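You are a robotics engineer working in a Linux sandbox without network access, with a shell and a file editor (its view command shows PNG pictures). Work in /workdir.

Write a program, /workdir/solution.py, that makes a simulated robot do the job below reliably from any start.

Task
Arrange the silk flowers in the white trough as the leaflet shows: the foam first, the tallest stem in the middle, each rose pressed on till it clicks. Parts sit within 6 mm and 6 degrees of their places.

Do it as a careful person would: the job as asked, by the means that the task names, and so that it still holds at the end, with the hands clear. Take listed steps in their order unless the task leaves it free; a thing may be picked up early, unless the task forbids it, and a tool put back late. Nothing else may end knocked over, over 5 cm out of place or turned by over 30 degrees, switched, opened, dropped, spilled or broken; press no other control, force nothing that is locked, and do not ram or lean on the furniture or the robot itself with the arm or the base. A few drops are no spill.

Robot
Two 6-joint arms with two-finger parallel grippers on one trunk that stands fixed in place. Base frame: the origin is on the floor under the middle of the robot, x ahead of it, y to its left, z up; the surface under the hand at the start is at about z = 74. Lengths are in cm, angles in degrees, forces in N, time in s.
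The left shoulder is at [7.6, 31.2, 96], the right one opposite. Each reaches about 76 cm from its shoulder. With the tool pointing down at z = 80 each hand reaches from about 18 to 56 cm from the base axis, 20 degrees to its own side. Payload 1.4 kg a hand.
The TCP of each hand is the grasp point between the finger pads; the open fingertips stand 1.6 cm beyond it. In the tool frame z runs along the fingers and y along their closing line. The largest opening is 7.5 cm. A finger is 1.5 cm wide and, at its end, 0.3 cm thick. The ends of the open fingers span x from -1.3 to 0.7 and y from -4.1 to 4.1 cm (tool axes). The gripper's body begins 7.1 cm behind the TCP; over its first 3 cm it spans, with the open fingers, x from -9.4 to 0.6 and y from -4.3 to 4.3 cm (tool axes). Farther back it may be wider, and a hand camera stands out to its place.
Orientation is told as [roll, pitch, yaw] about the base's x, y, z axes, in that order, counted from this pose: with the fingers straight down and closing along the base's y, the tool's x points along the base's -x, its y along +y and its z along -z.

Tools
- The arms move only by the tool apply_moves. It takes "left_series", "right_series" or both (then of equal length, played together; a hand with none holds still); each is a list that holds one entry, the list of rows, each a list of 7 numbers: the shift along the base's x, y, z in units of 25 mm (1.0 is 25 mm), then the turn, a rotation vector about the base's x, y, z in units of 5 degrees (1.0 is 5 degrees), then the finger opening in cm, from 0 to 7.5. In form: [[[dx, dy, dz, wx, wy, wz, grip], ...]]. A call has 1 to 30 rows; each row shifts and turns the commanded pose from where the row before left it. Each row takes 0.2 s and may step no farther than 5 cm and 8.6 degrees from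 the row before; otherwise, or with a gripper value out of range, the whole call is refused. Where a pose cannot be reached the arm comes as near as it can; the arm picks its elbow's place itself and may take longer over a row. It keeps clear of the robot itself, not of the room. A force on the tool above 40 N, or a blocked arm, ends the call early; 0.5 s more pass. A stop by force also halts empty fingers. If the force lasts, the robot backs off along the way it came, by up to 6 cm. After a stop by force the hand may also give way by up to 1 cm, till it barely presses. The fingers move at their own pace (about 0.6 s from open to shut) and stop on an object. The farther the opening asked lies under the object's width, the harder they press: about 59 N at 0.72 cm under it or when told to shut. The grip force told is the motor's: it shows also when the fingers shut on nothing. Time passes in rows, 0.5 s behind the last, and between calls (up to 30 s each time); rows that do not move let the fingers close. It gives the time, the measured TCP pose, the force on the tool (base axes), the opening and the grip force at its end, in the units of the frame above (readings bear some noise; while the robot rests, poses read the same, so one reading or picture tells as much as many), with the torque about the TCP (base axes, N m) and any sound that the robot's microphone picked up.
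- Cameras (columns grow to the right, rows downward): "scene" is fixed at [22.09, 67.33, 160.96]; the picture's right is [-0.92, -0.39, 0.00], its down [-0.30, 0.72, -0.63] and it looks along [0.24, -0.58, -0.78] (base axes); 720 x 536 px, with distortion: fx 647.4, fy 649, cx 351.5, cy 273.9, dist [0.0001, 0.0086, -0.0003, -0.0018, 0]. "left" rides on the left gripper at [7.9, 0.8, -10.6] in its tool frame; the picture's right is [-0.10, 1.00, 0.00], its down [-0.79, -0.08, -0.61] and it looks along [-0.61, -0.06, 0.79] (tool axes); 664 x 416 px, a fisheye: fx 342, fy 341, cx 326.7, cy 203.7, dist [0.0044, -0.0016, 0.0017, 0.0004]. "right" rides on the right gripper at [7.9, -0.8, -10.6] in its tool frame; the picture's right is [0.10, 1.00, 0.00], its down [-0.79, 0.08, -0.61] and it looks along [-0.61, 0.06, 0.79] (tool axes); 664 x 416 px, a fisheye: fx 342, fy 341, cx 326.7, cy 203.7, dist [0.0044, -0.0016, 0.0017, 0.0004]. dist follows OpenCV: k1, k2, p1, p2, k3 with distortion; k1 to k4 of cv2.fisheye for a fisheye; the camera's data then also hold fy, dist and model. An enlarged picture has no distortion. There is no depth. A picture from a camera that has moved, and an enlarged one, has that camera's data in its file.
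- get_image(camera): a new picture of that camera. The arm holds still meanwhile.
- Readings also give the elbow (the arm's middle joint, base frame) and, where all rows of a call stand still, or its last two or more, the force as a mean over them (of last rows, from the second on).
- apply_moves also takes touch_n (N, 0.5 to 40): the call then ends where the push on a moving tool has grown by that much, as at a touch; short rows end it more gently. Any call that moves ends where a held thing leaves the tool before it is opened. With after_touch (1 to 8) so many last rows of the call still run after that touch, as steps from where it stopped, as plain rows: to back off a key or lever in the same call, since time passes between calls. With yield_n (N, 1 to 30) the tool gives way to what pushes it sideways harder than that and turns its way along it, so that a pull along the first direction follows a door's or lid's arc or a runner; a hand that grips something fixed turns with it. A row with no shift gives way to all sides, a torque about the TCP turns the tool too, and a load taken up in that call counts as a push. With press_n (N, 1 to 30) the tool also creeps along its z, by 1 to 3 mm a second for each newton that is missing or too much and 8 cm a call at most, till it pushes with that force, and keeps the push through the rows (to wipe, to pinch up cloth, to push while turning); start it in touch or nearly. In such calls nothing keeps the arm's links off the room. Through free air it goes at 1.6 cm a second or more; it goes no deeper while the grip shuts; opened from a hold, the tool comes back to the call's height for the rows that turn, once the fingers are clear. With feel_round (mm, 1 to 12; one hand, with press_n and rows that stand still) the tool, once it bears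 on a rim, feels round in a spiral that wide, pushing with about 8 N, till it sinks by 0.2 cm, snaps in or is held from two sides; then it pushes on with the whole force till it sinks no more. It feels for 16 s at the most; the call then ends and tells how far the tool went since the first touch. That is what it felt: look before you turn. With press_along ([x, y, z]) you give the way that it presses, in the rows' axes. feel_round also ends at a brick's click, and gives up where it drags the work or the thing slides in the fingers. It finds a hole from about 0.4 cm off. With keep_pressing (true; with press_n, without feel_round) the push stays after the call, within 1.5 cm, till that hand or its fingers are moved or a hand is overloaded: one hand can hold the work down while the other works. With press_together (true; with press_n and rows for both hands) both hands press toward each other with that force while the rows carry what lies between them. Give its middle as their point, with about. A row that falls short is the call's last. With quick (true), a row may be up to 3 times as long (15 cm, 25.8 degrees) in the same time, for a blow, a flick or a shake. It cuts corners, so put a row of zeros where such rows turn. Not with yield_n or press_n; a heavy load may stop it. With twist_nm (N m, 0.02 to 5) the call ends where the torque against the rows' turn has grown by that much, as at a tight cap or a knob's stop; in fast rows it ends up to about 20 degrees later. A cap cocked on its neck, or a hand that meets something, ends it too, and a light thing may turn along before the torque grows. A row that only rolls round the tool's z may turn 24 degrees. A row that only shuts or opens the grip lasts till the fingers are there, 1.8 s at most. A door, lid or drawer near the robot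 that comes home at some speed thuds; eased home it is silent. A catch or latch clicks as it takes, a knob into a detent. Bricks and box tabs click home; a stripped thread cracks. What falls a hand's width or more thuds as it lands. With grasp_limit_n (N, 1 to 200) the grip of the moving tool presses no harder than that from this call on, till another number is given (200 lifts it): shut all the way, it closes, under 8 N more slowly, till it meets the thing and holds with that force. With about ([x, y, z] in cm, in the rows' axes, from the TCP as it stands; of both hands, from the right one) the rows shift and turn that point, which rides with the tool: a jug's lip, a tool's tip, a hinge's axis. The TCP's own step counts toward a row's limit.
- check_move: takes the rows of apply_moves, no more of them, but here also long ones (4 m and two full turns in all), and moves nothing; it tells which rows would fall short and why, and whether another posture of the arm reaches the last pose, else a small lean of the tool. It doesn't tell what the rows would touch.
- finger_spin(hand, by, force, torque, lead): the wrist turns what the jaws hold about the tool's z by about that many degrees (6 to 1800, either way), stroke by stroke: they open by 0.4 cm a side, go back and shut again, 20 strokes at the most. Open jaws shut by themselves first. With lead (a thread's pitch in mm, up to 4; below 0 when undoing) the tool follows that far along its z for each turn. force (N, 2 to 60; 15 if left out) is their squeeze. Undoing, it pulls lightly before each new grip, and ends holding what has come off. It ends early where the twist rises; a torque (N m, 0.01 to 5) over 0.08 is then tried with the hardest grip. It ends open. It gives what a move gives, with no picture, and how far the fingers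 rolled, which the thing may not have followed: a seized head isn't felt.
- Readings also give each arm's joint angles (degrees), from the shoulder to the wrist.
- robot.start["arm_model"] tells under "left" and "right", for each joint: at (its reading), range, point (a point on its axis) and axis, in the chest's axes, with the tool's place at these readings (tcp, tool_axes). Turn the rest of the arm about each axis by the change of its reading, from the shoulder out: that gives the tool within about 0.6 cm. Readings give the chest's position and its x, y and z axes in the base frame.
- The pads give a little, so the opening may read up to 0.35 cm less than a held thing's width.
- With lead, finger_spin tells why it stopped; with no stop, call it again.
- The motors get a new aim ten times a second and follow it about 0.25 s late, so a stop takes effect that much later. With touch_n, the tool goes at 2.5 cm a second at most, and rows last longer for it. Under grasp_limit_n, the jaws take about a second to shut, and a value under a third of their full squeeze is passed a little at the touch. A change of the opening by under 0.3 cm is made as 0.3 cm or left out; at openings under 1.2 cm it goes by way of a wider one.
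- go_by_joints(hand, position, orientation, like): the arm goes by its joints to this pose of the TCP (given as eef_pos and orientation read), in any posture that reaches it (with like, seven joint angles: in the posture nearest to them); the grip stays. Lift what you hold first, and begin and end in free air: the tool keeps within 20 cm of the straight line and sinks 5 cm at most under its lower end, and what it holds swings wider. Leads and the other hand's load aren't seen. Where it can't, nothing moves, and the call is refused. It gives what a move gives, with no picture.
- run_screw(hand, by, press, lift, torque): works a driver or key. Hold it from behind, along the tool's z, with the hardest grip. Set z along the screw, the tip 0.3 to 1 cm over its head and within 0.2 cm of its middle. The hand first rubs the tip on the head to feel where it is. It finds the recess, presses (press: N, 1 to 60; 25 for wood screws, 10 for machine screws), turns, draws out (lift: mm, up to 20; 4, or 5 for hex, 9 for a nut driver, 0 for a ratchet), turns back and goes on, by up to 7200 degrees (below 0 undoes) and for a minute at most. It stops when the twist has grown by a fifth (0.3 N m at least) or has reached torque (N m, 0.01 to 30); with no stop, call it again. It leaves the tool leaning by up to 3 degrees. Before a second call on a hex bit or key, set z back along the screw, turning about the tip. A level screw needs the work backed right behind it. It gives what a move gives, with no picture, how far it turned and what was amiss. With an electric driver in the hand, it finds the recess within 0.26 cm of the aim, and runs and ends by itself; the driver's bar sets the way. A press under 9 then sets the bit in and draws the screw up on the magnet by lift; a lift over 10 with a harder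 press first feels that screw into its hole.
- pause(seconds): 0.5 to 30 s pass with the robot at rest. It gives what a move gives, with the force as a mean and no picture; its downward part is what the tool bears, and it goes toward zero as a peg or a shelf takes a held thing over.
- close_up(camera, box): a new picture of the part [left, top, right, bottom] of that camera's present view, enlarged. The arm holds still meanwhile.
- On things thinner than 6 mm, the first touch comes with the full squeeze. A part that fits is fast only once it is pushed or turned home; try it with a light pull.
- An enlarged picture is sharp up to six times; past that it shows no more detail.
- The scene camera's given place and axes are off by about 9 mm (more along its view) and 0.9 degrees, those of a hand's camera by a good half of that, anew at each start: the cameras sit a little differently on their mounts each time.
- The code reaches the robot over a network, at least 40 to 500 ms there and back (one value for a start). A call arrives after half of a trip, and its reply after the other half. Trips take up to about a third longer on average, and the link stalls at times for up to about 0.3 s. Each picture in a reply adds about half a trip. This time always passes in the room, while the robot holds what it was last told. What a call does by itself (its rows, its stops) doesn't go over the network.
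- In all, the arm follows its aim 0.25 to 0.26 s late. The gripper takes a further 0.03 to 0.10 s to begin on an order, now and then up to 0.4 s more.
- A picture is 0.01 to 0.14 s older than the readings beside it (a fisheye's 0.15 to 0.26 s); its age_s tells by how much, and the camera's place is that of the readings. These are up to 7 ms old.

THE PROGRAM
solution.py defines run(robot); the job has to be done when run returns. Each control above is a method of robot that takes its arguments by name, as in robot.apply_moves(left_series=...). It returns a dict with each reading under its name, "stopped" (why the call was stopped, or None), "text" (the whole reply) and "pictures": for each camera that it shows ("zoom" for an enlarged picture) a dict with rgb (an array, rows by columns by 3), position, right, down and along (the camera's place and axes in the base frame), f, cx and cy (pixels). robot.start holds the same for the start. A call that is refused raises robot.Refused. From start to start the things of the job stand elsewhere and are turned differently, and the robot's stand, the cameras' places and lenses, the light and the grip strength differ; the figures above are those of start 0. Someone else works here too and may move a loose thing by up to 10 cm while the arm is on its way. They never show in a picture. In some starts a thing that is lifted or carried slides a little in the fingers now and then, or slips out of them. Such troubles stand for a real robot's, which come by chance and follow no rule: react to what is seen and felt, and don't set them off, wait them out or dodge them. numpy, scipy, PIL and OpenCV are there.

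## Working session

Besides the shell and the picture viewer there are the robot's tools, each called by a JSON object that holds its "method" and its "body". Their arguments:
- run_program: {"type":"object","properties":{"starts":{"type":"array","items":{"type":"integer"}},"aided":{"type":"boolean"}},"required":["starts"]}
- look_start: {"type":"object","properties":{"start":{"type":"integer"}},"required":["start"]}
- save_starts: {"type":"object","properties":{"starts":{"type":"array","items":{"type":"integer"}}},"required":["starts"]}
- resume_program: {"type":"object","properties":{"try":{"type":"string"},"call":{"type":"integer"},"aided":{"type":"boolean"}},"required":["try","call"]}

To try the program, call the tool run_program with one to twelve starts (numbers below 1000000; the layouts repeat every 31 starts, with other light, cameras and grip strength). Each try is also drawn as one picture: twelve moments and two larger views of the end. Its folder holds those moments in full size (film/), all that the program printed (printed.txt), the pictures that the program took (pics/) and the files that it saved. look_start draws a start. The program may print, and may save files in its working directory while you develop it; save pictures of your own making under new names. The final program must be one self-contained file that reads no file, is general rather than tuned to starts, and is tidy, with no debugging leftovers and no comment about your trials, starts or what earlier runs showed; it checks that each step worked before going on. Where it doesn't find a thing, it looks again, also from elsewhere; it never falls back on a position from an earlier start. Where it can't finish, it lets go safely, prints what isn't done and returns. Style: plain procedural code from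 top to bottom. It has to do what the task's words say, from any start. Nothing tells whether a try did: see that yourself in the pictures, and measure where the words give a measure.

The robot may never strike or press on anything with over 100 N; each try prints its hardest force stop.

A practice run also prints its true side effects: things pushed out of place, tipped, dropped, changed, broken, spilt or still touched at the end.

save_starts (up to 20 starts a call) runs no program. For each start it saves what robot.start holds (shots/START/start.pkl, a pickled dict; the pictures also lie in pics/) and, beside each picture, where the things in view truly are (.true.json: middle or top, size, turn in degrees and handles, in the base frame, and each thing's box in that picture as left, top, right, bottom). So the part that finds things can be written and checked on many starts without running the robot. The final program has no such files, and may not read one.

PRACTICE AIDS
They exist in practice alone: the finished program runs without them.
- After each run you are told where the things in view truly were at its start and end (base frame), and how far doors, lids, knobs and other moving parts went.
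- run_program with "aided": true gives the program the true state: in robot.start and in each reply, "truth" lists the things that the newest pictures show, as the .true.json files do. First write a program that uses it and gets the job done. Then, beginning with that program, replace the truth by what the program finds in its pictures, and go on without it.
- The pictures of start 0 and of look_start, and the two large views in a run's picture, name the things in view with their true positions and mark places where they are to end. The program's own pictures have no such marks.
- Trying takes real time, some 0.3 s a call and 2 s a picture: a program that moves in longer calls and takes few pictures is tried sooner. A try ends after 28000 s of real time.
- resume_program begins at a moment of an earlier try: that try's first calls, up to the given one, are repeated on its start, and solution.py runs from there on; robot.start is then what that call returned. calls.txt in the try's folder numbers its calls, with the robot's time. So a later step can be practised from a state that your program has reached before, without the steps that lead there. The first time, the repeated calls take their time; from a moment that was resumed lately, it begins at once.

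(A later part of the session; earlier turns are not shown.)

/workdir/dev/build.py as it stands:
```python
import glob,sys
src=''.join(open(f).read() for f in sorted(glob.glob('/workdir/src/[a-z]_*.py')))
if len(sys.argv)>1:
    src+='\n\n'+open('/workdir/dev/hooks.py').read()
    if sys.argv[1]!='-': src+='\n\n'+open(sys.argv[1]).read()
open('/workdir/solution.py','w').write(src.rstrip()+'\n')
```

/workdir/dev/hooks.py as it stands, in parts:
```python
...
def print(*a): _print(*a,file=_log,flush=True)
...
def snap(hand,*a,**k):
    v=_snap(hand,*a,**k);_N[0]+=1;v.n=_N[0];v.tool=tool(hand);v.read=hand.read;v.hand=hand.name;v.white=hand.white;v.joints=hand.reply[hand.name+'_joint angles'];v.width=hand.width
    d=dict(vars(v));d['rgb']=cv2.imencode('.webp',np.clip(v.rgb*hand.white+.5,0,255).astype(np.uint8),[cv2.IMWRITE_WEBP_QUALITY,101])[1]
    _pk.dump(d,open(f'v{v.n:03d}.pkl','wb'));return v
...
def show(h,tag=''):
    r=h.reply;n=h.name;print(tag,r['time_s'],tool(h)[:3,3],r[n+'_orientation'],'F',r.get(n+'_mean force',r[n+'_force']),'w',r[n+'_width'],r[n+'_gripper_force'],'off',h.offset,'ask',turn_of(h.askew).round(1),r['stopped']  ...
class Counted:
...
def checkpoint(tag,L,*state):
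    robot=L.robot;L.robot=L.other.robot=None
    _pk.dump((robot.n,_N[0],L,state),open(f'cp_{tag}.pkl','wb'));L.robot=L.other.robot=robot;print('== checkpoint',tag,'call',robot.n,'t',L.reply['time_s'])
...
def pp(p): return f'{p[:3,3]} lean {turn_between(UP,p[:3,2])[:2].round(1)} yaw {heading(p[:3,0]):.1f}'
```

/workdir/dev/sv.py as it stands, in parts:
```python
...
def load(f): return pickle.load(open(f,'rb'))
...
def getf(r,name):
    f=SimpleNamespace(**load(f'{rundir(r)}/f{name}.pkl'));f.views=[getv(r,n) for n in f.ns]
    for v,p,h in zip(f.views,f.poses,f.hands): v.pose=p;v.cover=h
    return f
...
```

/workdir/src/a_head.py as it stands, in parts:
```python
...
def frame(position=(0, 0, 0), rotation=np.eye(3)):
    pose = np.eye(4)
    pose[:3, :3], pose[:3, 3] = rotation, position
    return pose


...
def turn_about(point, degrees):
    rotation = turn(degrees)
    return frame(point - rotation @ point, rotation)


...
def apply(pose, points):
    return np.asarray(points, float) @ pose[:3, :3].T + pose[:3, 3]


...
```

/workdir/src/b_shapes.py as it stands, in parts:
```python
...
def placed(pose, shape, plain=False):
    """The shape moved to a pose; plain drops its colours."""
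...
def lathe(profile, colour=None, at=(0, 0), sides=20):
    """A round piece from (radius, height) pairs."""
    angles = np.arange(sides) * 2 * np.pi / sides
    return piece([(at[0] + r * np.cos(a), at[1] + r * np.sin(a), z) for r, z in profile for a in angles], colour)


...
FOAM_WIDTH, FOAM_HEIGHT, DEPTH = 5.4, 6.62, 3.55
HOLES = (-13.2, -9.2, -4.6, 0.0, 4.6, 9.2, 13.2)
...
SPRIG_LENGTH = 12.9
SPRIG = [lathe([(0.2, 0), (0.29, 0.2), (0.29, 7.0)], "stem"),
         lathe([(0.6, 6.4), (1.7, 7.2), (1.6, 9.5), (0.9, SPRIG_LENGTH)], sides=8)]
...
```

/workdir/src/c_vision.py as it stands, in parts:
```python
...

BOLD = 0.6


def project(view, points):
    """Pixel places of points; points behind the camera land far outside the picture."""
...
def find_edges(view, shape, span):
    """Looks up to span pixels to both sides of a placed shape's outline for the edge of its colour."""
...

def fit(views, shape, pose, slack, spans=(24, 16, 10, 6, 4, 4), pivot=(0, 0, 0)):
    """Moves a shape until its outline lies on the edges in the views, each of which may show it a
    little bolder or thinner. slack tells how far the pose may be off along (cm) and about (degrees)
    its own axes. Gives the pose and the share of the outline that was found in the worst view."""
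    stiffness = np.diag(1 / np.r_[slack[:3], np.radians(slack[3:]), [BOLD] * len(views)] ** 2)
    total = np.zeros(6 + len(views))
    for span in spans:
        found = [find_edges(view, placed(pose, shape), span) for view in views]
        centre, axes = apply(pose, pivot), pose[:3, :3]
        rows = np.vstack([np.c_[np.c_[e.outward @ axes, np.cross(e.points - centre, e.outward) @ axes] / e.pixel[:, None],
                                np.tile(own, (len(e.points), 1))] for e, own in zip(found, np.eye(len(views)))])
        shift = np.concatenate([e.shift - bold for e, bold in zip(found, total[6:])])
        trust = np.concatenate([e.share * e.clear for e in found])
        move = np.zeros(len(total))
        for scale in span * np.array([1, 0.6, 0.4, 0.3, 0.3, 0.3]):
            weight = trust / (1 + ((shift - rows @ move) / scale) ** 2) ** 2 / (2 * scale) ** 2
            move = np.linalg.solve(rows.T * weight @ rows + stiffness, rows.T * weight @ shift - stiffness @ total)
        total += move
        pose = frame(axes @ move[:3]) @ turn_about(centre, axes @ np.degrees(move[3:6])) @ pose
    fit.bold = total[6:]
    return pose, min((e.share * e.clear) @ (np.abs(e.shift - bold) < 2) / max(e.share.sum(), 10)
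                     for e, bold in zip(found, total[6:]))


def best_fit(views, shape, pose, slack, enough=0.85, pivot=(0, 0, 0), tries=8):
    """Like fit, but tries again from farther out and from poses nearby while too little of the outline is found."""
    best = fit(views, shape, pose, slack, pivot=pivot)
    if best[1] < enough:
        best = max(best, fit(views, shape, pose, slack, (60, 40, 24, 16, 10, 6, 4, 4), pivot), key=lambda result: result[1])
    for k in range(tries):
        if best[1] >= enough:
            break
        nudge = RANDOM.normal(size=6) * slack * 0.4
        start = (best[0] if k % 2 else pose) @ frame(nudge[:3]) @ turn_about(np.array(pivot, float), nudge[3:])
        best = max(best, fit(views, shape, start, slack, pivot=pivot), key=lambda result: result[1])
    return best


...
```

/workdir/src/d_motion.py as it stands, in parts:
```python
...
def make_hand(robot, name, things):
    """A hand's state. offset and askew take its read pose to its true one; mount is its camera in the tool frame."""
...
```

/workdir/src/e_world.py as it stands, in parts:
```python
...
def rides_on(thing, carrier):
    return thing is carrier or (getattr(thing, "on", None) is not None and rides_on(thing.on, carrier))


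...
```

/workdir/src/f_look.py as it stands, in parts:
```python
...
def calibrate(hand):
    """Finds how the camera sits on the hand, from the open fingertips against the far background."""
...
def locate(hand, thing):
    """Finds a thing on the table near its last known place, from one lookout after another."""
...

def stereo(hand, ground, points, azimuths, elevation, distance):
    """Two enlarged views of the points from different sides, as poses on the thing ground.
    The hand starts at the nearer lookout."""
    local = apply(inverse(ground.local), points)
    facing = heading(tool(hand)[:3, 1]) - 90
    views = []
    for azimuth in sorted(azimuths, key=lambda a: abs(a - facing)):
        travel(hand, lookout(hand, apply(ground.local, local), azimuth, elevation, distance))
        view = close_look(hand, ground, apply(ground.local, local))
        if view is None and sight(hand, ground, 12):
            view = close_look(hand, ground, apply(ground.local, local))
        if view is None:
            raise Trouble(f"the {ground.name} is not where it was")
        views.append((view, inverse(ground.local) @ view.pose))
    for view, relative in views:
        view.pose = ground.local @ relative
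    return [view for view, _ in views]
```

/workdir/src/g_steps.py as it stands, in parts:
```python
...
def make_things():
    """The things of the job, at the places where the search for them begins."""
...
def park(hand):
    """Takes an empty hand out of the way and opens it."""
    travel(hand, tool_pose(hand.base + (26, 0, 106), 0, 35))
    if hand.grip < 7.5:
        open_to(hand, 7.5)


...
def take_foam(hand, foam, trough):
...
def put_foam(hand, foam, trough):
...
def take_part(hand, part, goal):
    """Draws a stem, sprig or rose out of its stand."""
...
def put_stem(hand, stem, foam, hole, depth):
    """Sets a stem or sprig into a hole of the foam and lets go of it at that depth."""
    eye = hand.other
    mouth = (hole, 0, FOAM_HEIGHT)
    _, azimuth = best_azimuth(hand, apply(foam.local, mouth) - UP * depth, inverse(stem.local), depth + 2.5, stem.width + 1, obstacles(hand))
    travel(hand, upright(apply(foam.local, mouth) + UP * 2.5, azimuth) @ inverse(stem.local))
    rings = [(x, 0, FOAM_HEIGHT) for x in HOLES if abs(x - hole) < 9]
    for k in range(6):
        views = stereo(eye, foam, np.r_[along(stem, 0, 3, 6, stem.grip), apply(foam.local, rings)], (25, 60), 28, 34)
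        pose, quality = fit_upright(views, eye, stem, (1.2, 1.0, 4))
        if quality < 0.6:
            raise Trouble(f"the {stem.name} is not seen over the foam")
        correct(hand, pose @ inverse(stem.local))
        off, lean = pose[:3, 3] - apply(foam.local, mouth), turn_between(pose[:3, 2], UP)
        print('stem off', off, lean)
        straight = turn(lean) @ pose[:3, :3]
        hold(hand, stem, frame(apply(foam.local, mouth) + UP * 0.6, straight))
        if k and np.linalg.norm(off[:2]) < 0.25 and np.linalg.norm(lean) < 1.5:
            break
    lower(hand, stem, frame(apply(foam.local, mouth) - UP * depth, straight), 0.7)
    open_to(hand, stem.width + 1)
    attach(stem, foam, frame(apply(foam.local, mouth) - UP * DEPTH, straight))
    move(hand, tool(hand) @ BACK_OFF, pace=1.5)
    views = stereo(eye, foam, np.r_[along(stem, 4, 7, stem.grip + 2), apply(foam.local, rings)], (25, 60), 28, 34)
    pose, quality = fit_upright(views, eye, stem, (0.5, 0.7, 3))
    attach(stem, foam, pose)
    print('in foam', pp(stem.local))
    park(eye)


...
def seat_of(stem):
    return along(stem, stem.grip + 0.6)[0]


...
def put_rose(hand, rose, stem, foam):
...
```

```bash
cd /workdir; python3 - <<'E'
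import json,numpy as np
for s in range(21):
    T={}
    for cam in ('scene','left','right'):
        for t in json.load(open(f'shots/{s}/pics/000_{cam}.true.json'))['things']:
            T[(t['name'],tuple(t['centre']))]=t
    T=list(T.values())
    g=lambda n:[t for t in T if t['name']==n]
    out=[]
    for n in ('white trough','foam block','stem stand','flower head stand'):
        t=g(n)
        out.append('%5.1f %5.1f %4.0f'%(*t[0]['centre'][:2],t[0]['yaw']) if t else 'none')
    def loc(st,names):
        st=g(st)
        if not st: return ''
        st=st[0];a=np.radians(st['yaw']);R=np.array([[np.cos(a),-np.sin(a)],[np.sin(a),np.cos(a)]])
        return ' '.join('%s(%.0f,%.0f)'%(n[:2],*((np.array(t['centre'][:2])-st['centre'][:2])@R)) for n in names for t in sorted(g(n),key=lambda t:t['centre'][1]))
    print(s,' | '.join(out),len(T),loc('flower head stand',['pink silk rose','white silk rose','blue silk rose']),loc('stem stand',['tall stem']))
E
cat runs/029*/printed.txt | head -20; ls runs/029*/ | grep -v pkl
```

```text
0  50.7   4.6  -91 |  36.7   4.1  -90 |  53.6  37.0 -105 |  44.7 -31.8  -73 16 pi(-4,-4) wh(7,4) wh(-7,4) bl(3,-3) bl(-0,4) ta(8,5)
1  49.7   4.1  -90 |  36.5   6.8  -94 |  48.8  39.9  -68 |  52.1 -30.6 -106 16 pi(-4,-4) wh(7,4) wh(-7,4) bl(3,-3) bl(-0,4) ta(8,5)
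2  49.2   3.1  -73 |  36.7   4.1  -90 |  52.3  35.3  -80 |  53.3 -31.4 -115 16 pi(-4,-4) wh(7,4) wh(-7,4) bl(4,-4) bl(0,4) ta(8,5)
3  49.7   4.1  -90 |  36.7   4.1  -90 |  45.0  36.1  -70 |  45.5 -28.7 -116 16 pi(-4,-3) wh(7,4) wh(-7,4) bl(-0,4) bl(3,-3) ta(8,5)
4  49.7   4.1  -90 |  37.5  -0.4  -92 |  46.7  38.8  -95 |  48.1 -32.0  -66 16 pi(-4,-3) wh(7,4) wh(-7,4) bl(3,-4) bl(0,4) ta(8,5)
5  49.1   4.4  -74 |  36.7   4.1  -90 |  50.8  37.3 -109 |  51.7 -29.0  -68 16 pi(-3,-4) wh(7,4) wh(-7,4) bl(4,-4) bl(-0,4) ta(8,5)
6  50.4   4.6  -92 |  36.8  -6.3  -96 |  52.8  37.6 -109 |  44.4 -32.0 -118 16 pi(-4,-3) wh(7,4) wh(-7,4) bl(0,4) bl(3,-4) ta(8,5)
7  49.7   4.1  -90 |  36.6   3.1  -90 |  48.0  35.3 -100 |  58.2 -27.5  -70 16 pi(-4,-4) wh(7,4) wh(-7,4) bl(4,-4) bl(-0,4) ta(7,5)
8  49.7   4.1  -90 |  36.9   1.7  -94 |  51.6  36.7  -64 |  53.5 -29.6 -121 16 pi(-3,-4) wh(7,4) wh(-7,4) bl(0,4) bl(4,-3) ta(8,5)
9  49.7   4.1  -90 |  36.8   2.0  -93 |  51.5  36.0  -92 |  51.6 -30.6  -64 16 pi(-3,-4) wh(7,4) wh(-7,4) bl(4,-3) bl(0,4) ta(8,5)
10  49.7   4.1  -90 |  36.7   4.1  -90 |  51.2  36.7  -94 |  50.1 -27.9 -118 16 pi(-4,-4) wh(7,4) wh(-7,4) bl(-0,4) bl(3,-3) ta(8,5)
11  49.7   4.1  -90 |  36.7   5.6  -93 |  55.2  38.1  -84 |  49.2 -30.5  -99 16 pi(-3,-4) wh(7,4) wh(-7,4) bl(3,-3) bl(-0,4) ta(8,5)
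12  49.7   4.1  -90 |  36.7   5.4  -86 |  50.1  40.6 -122 |  54.4 -31.0  -98 16 pi(-3,-4) wh(7,4) wh(-7,4) bl(4,-3) bl(-0,4) ta(8,5)
13  49.7   4.1  -90 |  36.8   3.3  -94 |  55.2  34.3 -106 |  53.8 -26.3 -106 16 pi(-4,-4) wh(7,4) wh(-7,4) bl(4,-4) bl(0,4) ta(8,5)
14  49.7   4.1  -90 |  38.3  -1.8  -86 |  54.7  34.8 -106 |  52.3 -30.4  -84 16 pi(-3,-3) wh(7,4) wh(-7,4) bl(3,-3) bl(0,4) ta(7,5)
15  49.7   4.1  -90 |  36.6   6.0  -89 |  53.1  37.9 -103 |  49.7 -31.6 -118 16 pi(-3,-4) wh(7,4) wh(-7,4) bl(0,4) bl(4,-4) ta(8,5)
16  49.7   4.1  -90 |  36.3   2.2  -88 |  52.3  39.5  -91 |  45.5 -30.7 -120 16 pi(-4,-3) wh(7,4) wh(-7,4) bl(-0,4) bl(3,-3) ta(8,5)
17  49.7   4.1  -90 |  36.9   7.4  -86 |  49.3  37.9 -104 |  55.8 -28.9 -111 16 pi(-3,-3) wh(7,4) wh(-7,4) bl(4,-3) bl(-0,4) ta(8,5)
18  49.7   4.1  -90 |  36.7   4.1  -90 |  53.5  37.3 -102 |  48.9 -29.2  -92 16 pi(-3,-4) wh(7,4) wh(-7,4) bl(4,-3) bl(-0,4) ta(7,5)
19  49.7   4.1  -90 |  37.5  -2.8  -91 |  47.0  40.2  -84 |  54.8 -30.2  -85 16 pi(-4,-4) wh(7,4) wh(-7,4) bl(4,-4) bl(0,4) ta(8,5)
20  47.5   3.2 -102 |  36.7   4.1  -90 |  51.7  40.4 -108 |  47.0 -30.8  -96 16 pi(-4,-3) wh(7,4) wh(-7,4) bl(3,-4) bl(-0,4) ta(8,5)
Traceback (most recent call last):
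  File "solution.py", line 1163, in run
    rest(L,R,S,3)
    ~~~~^^^^^^^^^
  File "solution.py", line 1159, in rest
    take_part(L,stem,apply(foam.local,(hole,0,FOAM_HEIGHT-1.6)));put_stem(L,stem,foam,hole,1.6)
                                                                 ~~~~~~~~^^^^^^^^^^^^^^^^^^^^^^
  File "solution.py", line 1001, in put_stem
    raise Trouble(f"the {stem.name} is not seen over the foam")
<run_path>.Trouble: the leaf sprig is not seen over the foam
calls.txt
film
film.png
log.txt
pics
printed.txt
solution.py
```

```bash
cd /workdir; cp -r src /workdir/tmp/src_v1; python3 - <<'E'
import re
p='src/c_vision.py';s=open(p).read()
a=s.index('def fit(views');b=s.index('def best_fit')
s=s[:a]+'''def fit(views, shape, pose, slack, spans=(24, 16, 10, 6, 4, 4), pivot=(0, 0, 0)):
    """Moves a shape until its outline lies on the edges in the views. slack tells how far the pose may
    be off along (cm) and about (degrees) its own axes. Gives the pose and the share of the outline
    that was found in the worst view."""
    stiffness = np.diag(1 / np.r_[slack[:3], np.radians(slack[3:])] ** 2)
    total = np.zeros(6)
    for span in spans:
        found = [find_edges(view, placed(pose, shape), span) for view in views]
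        centre, axes = apply(pose, pivot), pose[:3, :3]
        rows = np.vstack([np.c_[e.outward @ axes, np.cross(e.points - centre, e.outward) @ axes] / e.pixel[:, None]
                          for e in found])
        shift = np.concatenate([e.shift for e in found])
        trust = np.concatenate([e.share * e.clear for e in found])
        move = np.zeros(6)
        for scale in span * np.array([1, 0.6, 0.4, 0.3, 0.3, 0.3]):
            weight = trust / (1 + ((shift - rows @ move) / scale) ** 2) ** 2 / (2 * scale) ** 2
            move = np.linalg.solve(rows.T * weight @ rows + stiffness, rows.T * weight @ shift - stiffness @ total)
        total += move
        pose = frame(axes @ move[:3]) @ turn_about(centre, axes @ np.degrees(move[3:])) @ pose
    return pose, min((e.share * e.clear) @ (np.abs(e.shift) < 2.5) / max(e.share.sum(), 10) for e in found)


'''+s[b:]
s=s.replace('BOLD = 0.6\n\n\n','')
open(p,'w').write(s)
p='src/f_look.py';s=open(p).read()
s=s.replace('def stereo(hand, ground, points, azimuths, elevation, distance):','def stereo(hand, ground, points, azimuths, elevation, distance, screens=()):')
s=s.replace('azimuth, elevation, distance))\n        view = close_look','azimuth, elevation, distance, screens))\n        view = close_look')
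open(p,'w').write(s)
E
cat > tmp/t1.py <<'E'
exec(open('/workdir/dev/sv.py').read().split("if __name__")[0])
for name in ('119_1','121_1','113_1','115_1'):
    f=getf('029',name)
    for r in (0.29,0.26):
        sh=[lathe([(0.2, 0), (r, 0.2), (r, 7.0)], "stem"),f.shape[1]]
        pose,q=best_fit(f.views,sh,f.guess,f.slack,*f.a,**f.k)
        print(name,r,'%.2f'%q,pose[:3,3],f.pose[:3,3],[round(fit([v],sh,pose,np.ones(6)*1e-3,(4,))[1],2) for v in f.views])
E
python3 tmp/t1.py; python3 dev/sv.py 029 4 0.6 118 119 120 121
```

```text
119_1 0.29 0.80 [50.31 16.5  84.41] [50.33 16.52 84.41] [np.float64(0.8), np.float64(0.97)]
119_1 0.26 0.99 [50.25 16.43 84.47] [50.33 16.52 84.41] [np.float64(1.0), np.float64(0.99)]
121_1 0.29 0.55 [49.69 18.36 82.09] [49.68 18.34 82.09] [np.float64(0.55), np.float64(0.58)]
121_1 0.26 0.88 [49.6  18.24 82.16] [49.68 18.34 82.09] [np.float64(0.75), np.float64(0.98)]
113_1 0.29 0.98 [49.95 -8.51 81.82] [49.95 -8.51 81.82] [np.float64(0.98), np.float64(1.0)]
113_1 0.26 0.80 [49.93 -8.54 81.85] [49.95 -8.51 81.82] [np.float64(0.8), np.float64(0.87)]
115_1 0.29 0.86 [49.93 -8.39 77.74] [49.93 -8.39 77.74] [np.float64(1.0), np.float64(0.86)]
115_1 0.26 0.88 [49.91 -8.43 77.2 ] [49.93 -8.39 77.74] [np.float64(0.87), np.float64(0.88)]
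```

View /workdir/tmp/a.png

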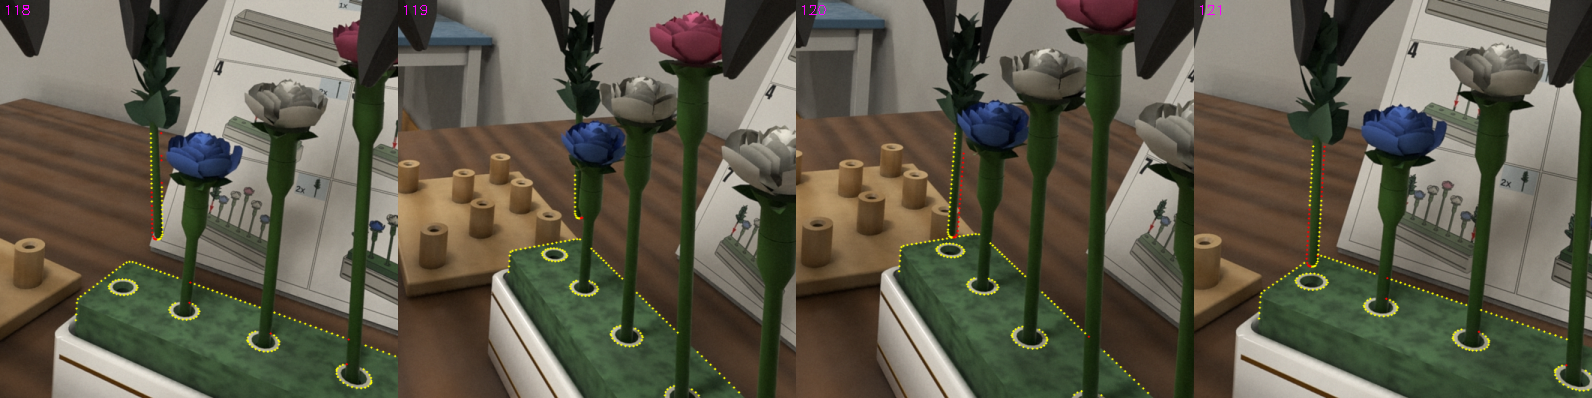

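```bash
cd /workdir; python3 - <<'E'
p='src/b_shapes.py';s=open(p).read()
s=s.replace('SPRIG = [lathe([(0.2, 0), (0.29, 0.2), (0.29, 7.0)], "stem"),','SPRIG = [lathe([(0.2, 0), (0.275, 0.2), (0.275, 7.0)], "stem"),')
open(p,'w').write(s)
p='src/g_steps.py';s=open(p).read()
s=s.replace('''    rings = [(x, 0, FOAM_HEIGHT) for x in HOLES if abs(x - hole) < 9]
''','''    rings = [(x, 0, FOAM_HEIGHT) for x in HOLES if abs(x - hole) < 9]
    others = [t for t in hand.things if rides_on(t, foam) and t.grip]
''')
s=s.replace('(25, 60), 28, 34)','(25, 60), 28, 34, others)')
open(p,'w').write(s)
E
cat > dev/x2.py <<'E'
def run(robot):
    robot=Counted(robot)
    trough,foam,stem_stand,rose_stand,stems,roses=S=make_things()
    things=[trough,foam,stem_stand,rose_stand,*stems,*roses]
    L,R=make_hand(robot,'left',things),make_hand(robot,'right',things);L.other=R;R.other=L
    try:
        for h in (L,R): calibrate(h)
        for h,t in ((L,stem_stand),(R,rose_stand),(R,trough)):
            locate(h,t);print(t.name,pp(t.local))
        park(R)
        take_foam(L,foam,trough)
        put_foam(L,foam,trough);park(R)
        for stem,hole in zip(stems[:5],(0,4.6,-4.6,9.2,-9.2)):
            checkpoint(f'stem{hole}',L,S)
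            take_part(L,stem,apply(foam.local,(hole,0,FOAM_HEIGHT-DEPTH)));put_stem(L,stem,foam,hole,DEPTH-.15)
        park(L)
        rest(L,R,S)
    except Trouble as t:
        print('TROUBLE',t,'call',robot.n);_print('TROUBLE',t,robot.n)
        for h in (L,R): show(h);snap(h)
        robot.get_image(camera='scene')
def rest(L,R,S,skip=0):
    trough,foam,stem_stand,rose_stand,stems,roses=S
    for r,s in ((1,3),(3,4),(2,1),(4,2),(0,0))[skip:]:
        checkpoint(f'rose{r}',L,S)
        if roses[r].on is not R: take_part(R,roses[r],seat_of(stems[s]))
        put_rose(R,roses[r],stems[s],foam)
    park(R)
    for stem,hole in zip(stems[5:],(13.2,-13.2)):
        checkpoint(f'stem{hole}',L,S)
        take_part(L,stem,apply(foam.local,(hole,0,FOAM_HEIGHT-1.6)));put_stem(L,stem,foam,hole,1.6)
    park(L)
E
python3 dev/build.py dev/x2.py
```

```text
(no output)
```

{"method": "run_program", "body": {"starts": [0,1,2,3,4,5]}}

```text
start 0: the program ran to its end; ended at 592 s after 463 calls; force stops 0; side effects: sf head4 is still touched; picture: runs/030_start0/film.png
truly, at the start (base frame, cm): white trough middle [50.7, 4.6, 76.9], turned -91.0 degrees; foam block middle [36.7, 4.1, 77.3], turned -90.0 degrees; short stem middle [54.1, 40.8, 80.7], turned -105.0 degrees; medium stem middle [59.7, 43.1, 82.5], turned -106.0 degrees; tall stem middle [56.2, 28.5, 84.3], turned -106.0 degrees; medium stem middle [58.1, 35.8, 82.5], turned -106.0 degrees; short stem middle [52.1, 33.6, 80.7], turned -105.0 degrees; leaf sprig middle [50.5, 45.8, 81.8], turned -105.0 degrees; leaf sprig middle [46.5, 31.4, 81.8], turned -105.0 degrees; blue silk rose middle [42.4, -36.1, 77.4], turned -73.0 degrees; white silk rose middle [50.6, -37.3, 77.4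], turned -73.0 degrees; pink silk rose middle [40.3, -29.4, 77.4], turned -73.0 degrees; white silk rose middle [46.5, -23.9, 77.4], turned -73.0 degrees; blue silk rose middle [48.5, -30.6, 77.4], turned -73.0 degrees; flower head stand middle [44.7, -31.8, 75.1], turned -73.0 degrees; stem stand middle [53.6, 37.0, 76.1], turned -105.0 degrees
truly, at the end (base frame, cm): white trough middle [50.7, 4.6, 76.9], turned -91.0 degrees; foam block middle [50.7, 4.6, 78.0], turned -91.0 degrees; short stem middle [50.9, 13.8, 83.1], turned -152.0 degrees; medium stem middle [50.8, 9.2, 84.9], turned -150.0 degrees; tall stem middle [50.7, 4.6, 86.7], turned -136.0 degrees; medium stem middle [50.5, 0.0, 84.9], turned -81.0 degrees; short stem middle [50.4, -4.5, 83.1], turned -45.0 degrees; leaf sprig middle [50.4, 45.8, 81.8], turned -105.0 degrees; leaf sprig middle [46.5, 31.4, 81.8], turned -105.0 degrees; blue silk rose middle [50.3, -4.3, 89.6], turned -55.0 degrees; white silk rose middle [50.5, -37.3, 77.4], turned -73.0 degrees; pink silk rose middle [40.3, -29.5, 77.4], turned -73.0 degrees; white silk rose middle [46.4, -23.9, 77.4], turned -73.0 degrees; blue silk rose middle [50.8, 14.8, 93.6], turned -75.0 degrees; stem stand middle [53.6, 37.0, 76.1], turned -105.0 degrees; leaflet middle [76.1, 4.1, 87.3], turned -90.0 degrees
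TROUBLE the blue rose is not seen over its stem 460

start 1: the program ran to its end; ended at 215 s after 188 calls; force stops 0; side effects: none; picture: runs/030_start1/film.png
truly, at the start (base frame, cm): white trough middle [49.7, 4.1, 76.9], turned -90.0 degrees; foam block middle [36.5, 6.8, 77.3], turned -94.0 degrees; short stem middle [46.9, 43.2, 80.7], turned -68.0 degrees; medium stem middle [49.9, 48.5, 82.5], turned -68.0 degrees; tall stem middle [56.0, 34.7, 84.3], turned -68.0 degrees; medium stem middle [53.1, 41.7, 82.5], turned -68.0 degrees; short stem middle [49.7, 36.3, 80.7], turned -68.0 degrees; leaf sprig middle [40.9, 45.0, 81.8], turned -68.0 degrees; leaf sprig middle [46.5, 31.1, 81.8], turned -68.0 degrees; blue silk rose middle [47.8, -33.0, 77.4], turned -106.0 degrees; white silk rose middle [54.0, -38.4, 77.4], turned -106.0 degrees; pink silk rose middle [49.7, -26.2, 77.4], turned -106.0 degrees; white silk rose middle [57.9, -25.0, 77.4], turned -106.0 degrees; blue silk rose middle [56.0, -31.7, 77.4], turned -106.0 degrees; stem stand middle [48.8, 39.9, 76.1], turned -68.0 degrees; flower head stand middle [52.1, -30.6, 75.1], turned -106.0 degrees
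truly, at the end (base frame, cm): white trough middle [49.7, 4.1, 76.9], turned -90.0 degrees; foam block middle [49.8, 4.2, 78.0], turned -90.0 degrees; short stem middle [46.9, 43.2, 80.7], turned -68.0 degrees; medium stem middle [49.9, 48.5, 82.5], turned -68.0 degrees; tall stem middle [49.7, 4.4, 86.7], turned -106.0 degrees; medium stem middle [49.8, -0.4, 84.9], turned -62.0 degrees; short stem middle [49.7, 36.3, 80.7], turned -68.0 degrees; leaf sprig middle [40.9, 45.0, 81.8], turned -68.0 degrees; leaf sprig middle [46.5, 31.1, 81.8], turned -68.0 degrees; blue silk rose middle [47.8, -33.0, 77.4], turned -106.0 degrees; white silk rose middle [54.0, -38.4, 77.4], turned -106.0 degrees; pink silk rose middle [49.7, -26.2, 77.4], turned -106.0 degrees; white silk rose middle [57.9, -25.0, 77.4], turned -106.0 degrees; blue silk rose middle [56.0, -31.7, 77.4], turned -106.0 degrees; leaflet middle [75.8, 6.1, 87.3], turned -91.0 degrees; flower head stand middle [52.1, -30.6, 75.1], turned -106.0 degrees
TROUBLE the right hand finds no free way 185

start 2: the program ran to its end; ended at 219 s after 180 calls; force stops 0; side effects: none; picture: runs/030_start2/film.png
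truly, at the start (base frame, cm): white trough middle [49.2, 3.1, 76.9], turned -73.0 degrees; foam block middle [36.7, 4.1, 77.3], turned -90.0 degrees; short stem middle [51.1, 38.9, 80.7], turned -80.0 degrees; medium stem middle [55.2, 43.4, 82.5], turned -80.0 degrees; tall stem middle [58.3, 28.7, 84.3], turned -80.0 degrees; medium stem middle [56.9, 36.1, 82.5], turned -80.0 degrees; short stem middle [52.4, 31.5, 80.7], turned -80.0 degrees; leaf sprig middle [45.7, 41.9, 81.8], turned -80.0 degrees; leaf sprig middle [48.3, 27.1, 81.8], turned -80.0 degrees; blue silk rose middle [48.6, -33.1, 77.4], turned -115.0 degrees; white silk rose middle [53.9, -39.4, 77.4], turned -115.0 degrees; pink silk rose middle [51.6, -26.7, 77.4], turned -115.0 degrees; white silk rose middle [59.9, -26.8, 77.4], turned -115.0 degrees; blue silk rose middle [56.9, -33.1, 77.4], turned -115.0 degrees; stem stand middle [52.3, 35.3, 76.1], turned -80.0 degrees; flower head stand middle [53.3, -31.4, 75.1], turned -115.0 degrees
truly, at the end (base frame, cm): white trough middle [49.2, 3.1, 76.9], turned -73.0 degrees; foam block middle [49.3, 3.2, 78.0], turned -73.0 degrees; short stem middle [51.1, 38.9, 80.7], turned -80.0 degrees; medium stem middle [55.2, 43.4, 82.5], turned -80.0 degrees; tall stem middle [49.2, 3.2, 86.7], turned -109.0 degrees; medium stem middle [50.7, -1.1, 84.9], turned -65.0 degrees; short stem middle [52.4, 31.5, 80.7], turned -80.0 degrees; leaf sprig middle [45.7, 41.9, 81.8], turned -80.0 degrees; leaf sprig middle [48.3, 27.1, 81.8], turned -80.0 degrees; blue silk rose middle [48.6, -33.1, 77.4], turned -115.0 degrees; white silk rose middle [53.9, -39.4, 77.4], turned -115.0 degrees; pink silk rose middle [51.6, -26.7, 77.4], turned -115.0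 degrees; white silk rose middle [59.9, -26.8, 77.4], turned -115.0 degrees; blue silk rose middle [56.9, -33.1, 77.4], turned -115.0 degrees; leaflet middle [76.1, 4.1, 87.3], turned -90.0 degrees; flower head stand middle [53.3, -31.4, 75.1], turned -115.0 degrees
TROUBLE the right hand finds no free way 177

start 3: the program ran to its end; ended at 341 s after 278 calls; force stops 0; side effects: sf stem4 is still touched; picture: runs/030_start3/film.png
truly, at the start (base frame, cm): white trough middle [49.7, 4.1, 76.9], turned -90.0 degrees; foam block middle [36.7, 4.1, 77.3], turned -90.0 degrees; short stem middle [43.3, 39.5, 80.7], turned -70.0 degrees; medium stem middle [46.4, 44.6, 82.5], turned -70.0 degrees; tall stem middle [52.1, 30.7, 84.3], turned -70.0 degrees; medium stem middle [49.5, 37.8, 82.5], turned -70.0 degrees; short stem middle [45.9, 32.4, 80.7], turned -70.0 degrees; leaf sprig middle [37.3, 41.4, 81.8], turned -70.0 degrees; leaf sprig middle [42.5, 27.4, 81.8], turned -70.0 degrees; blue silk rose middle [40.9, -30.3, 77.4], turned -116.0 degrees; white silk rose middle [46.1, -36.7, 77.4], turned -116.0 degrees; pink silk rose middle [43.9, -24.0, 77.4], turned -116.0 degrees; white silk rose middle [52.2, -24.1, 77.4], turned -116.0 degrees; blue silk rose middle [49.1, -30.4, 77.4], turned -116.0 degrees; flower head stand middle [45.5, -28.7, 75.1], turned -116.0 degrees; stem stand middle [45.0, 36.1, 76.1], turned -70.0 degrees
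truly, at the end (base frame, cm): white trough middle [49.7, 4.1, 76.9], turned -90.0 degrees; foam block middle [49.6, 4.0, 78.0], turned -90.0 degrees; short stem middle [43.3, 39.5, 80.7], turned -70.0 degrees; medium stem middle [49.6, 8.8, 84.9], turned -158.0 degrees; tall stem middle [49.8, 4.3, 86.7], turned -101.0 degrees; medium stem middle [49.8, -0.8, 84.9], turned -74.0 degrees; short stem middle [49.5, -4.7, 89.5], turned -37.0 degrees; leaf sprig middle [37.3, 41.4, 81.8], turned -70.0 degrees; leaf sprig middle [42.6, 27.4, 81.8], turned -70.0 degrees; blue silk rose middle [40.9, -30.3, 77.4], turned -116.0 degrees; white silk rose middle [46.1, -36.7, 77.4], turned -116.0 degrees; pink silk rose middle [43.9, -24.0, 77.4], turned -116.0 degrees; white silk rose middle [52.2, -24.1, 77.4], turned -116.0 degrees; blue silk rose middle [49.1, -30.4, 77.4], turned -116.0 degrees; flower head stand middle [45.5, -28.7, 75.1], turned -116.0 degrees; leaflet middle [75.9, 5.6, 87.3], turned -91.0 degrees
TROUBLE the right hand finds no free way 275

start 4: the program ran to its end; ended at 787 s after 522 calls; force stops 0; side effects: sf head3 is still touched; picture: runs/030_start4/film.png
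truly, at the start (base frame, cm): white trough middle [49.7, 4.1, 76.9], turned -90.0 degrees; foam block middle [37.5, -0.4, 77.3], turned -92.0 degrees; short stem middle [46.5, 42.6, 80.7], turned -95.0 degrees; medium stem middle [51.6, 46.0, 82.5], turned -95.0 degrees; tall stem middle [50.8, 30.9, 84.3], turned -95.0 degrees; medium stem middle [51.4, 38.4, 82.5], turned -95.0 degrees; short stem middle [45.9, 35.1, 80.7], turned -95.0 degrees; leaf sprig middle [42.0, 46.9, 81.8], turned -95.0 degrees; leaf sprig middle [40.7, 32.0, 81.8], turned -95.0 degrees; blue silk rose middle [46.3, -36.6, 77.4], turned -66.0 degrees; white silk rose middle [54.6, -36.8, 77.4], turned -66.0 degrees; pink silk rose middle [43.5, -30.2, 77.4], turned -66.0 degrees; white silk rose middle [49.0, -24.0, 77.4], turned -66.0 degrees; blue silk rose middle [51.8, -30.4, 77.4], turned -66.0 degrees; stem stand middle [46.7, 38.8, 76.1], turned -95.0 degrees; flower head stand middle [48.1, -32.0, 75.1], turned -66.0 degrees
truly, at the end (base frame, cm): white trough middle [49.7, 4.1, 76.9], turned -90.0 degrees; foam block middle [49.6, 4.0, 78.0], turned -90.0 degrees; short stem middle [49.5, 13.1, 83.1], turned -153.0 degrees; medium stem middle [49.7, 8.6, 84.9], turned -147.0 degrees; tall stem middle [49.8, 4.2, 86.7], turned -128.0 degrees; medium stem middle [49.7, -0.6, 84.9], turned -99.0 degrees; short stem middle [49.7, -5.2, 83.1], turned -38.0 degrees; leaf sprig middle [41.9, 46.9, 81.8], turned -95.0 degrees; leaf sprig middle [40.6, 32.0, 81.7], turned -95.0 degrees; blue silk rose middle [49.7, -5.2, 89.6], turned -85.0 degrees; white silk rose middle [54.5, -36.8, 77.4], turned -66.0 degrees; pink silk rose middle [43.4, -30.2, 77.4], turned -66.0 degrees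; white silk rose middle [49.7, -0.9, 96.9], turned -25.0 degrees; blue silk rose middle [49.3, 13.0, 89.6], turned -83.0 degrees; leaflet middle [76.1, 7.4, 87.3], turned -89.0 degrees; flower head stand middle [48.0, -32.0, 75.1], turned -66.0 degrees
TROUBLE the white rose is not seen over its stem 519

start 5: the program ran to its end; ended at 688 s after 494 calls; force stops 0; side effects: sf head3 is still touched; picture: runs/030_start5/film.png
truly, at the start (base frame, cm): white trough middle [49.1, 4.4, 76.9], turned -74.0 degrees; foam block middle [36.7, 4.1, 77.3], turned -90.0 degrees; short stem middle [51.6, 41.0, 80.7], turned -109.0 degrees; medium stem middle [57.3, 43.0, 82.5], turned -109.0 degrees; tall stem middle [52.9, 28.6, 84.3], turned -109.0 degrees; medium stem middle [55.3, 35.7, 82.5], turned -109.0 degrees; short stem middle [49.1, 33.9, 80.7], turned -109.0 degrees; leaf sprig middle [48.2, 46.2, 81.8], turned -109.0 degrees; leaf sprig middle [43.3, 32.1, 81.8], turned -109.0 degrees; blue silk rose middle [49.7, -33.6, 77.4], turned -68.0 degrees; white silk rose middle [58.0, -34.0, 77.4], turned -68.0 degrees; pink silk rose middle [47.1, -27.1, 77.4], turned -68.0 degrees; white silk rose middle [52.8, -21.0, 77.4], turned -68.0 degrees; blue silk rose middle [55.4, -27.5, 77.4], turned -68.0 degrees; flower head stand middle [51.7, -29.0, 75.1], turned -68.0 degrees; stem stand middle [50.8, 37.3, 76.1], turned -109.0 degrees
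truly, at the end (base frame, cm): white trough middle [49.1, 4.4, 76.9], turned -74.0 degrees; foam block middle [49.1, 4.4, 78.0], turned -74.0 degrees; short stem middle [46.5, 13.2, 83.1], turned -152.0 degrees; medium stem middle [47.9, 8.8, 84.9], turned -155.0 degrees; tall stem middle [49.1, 4.4, 86.7], turned -138.0 degrees; medium stem middle [50.4, -0.1, 84.9], turned -84.0 degrees; short stem middle [51.8, -4.4, 83.1], turned -32.0 degrees; leaf sprig middle [48.2, 46.2, 81.8], turned -109.0 degrees; leaf sprig middle [43.3, 32.0, 81.8], turned -109.0 degrees; blue silk rose middle [52.0, -4.2, 89.6], turned -70.0 degrees; white silk rose middle [57.8, -34.0, 77.4], turned -68.0 degrees; pink silk rose middle [47.0, -27.1, 77.4], turned -68.0 degrees; white silk rose middle [50.7, 0.1, 97.3], turned -59.0 degrees; blue silk rose middle [46.5, 13.2, 89.6], turned -87.0 degrees; leaflet middle [76.1, 4.1, 87.3], turned -90.0 degrees; flower head stand middle [51.5, -29.0, 75.1], turned -68.0 degrees
TROUBLE the white rose is not seen over its stem 491
```

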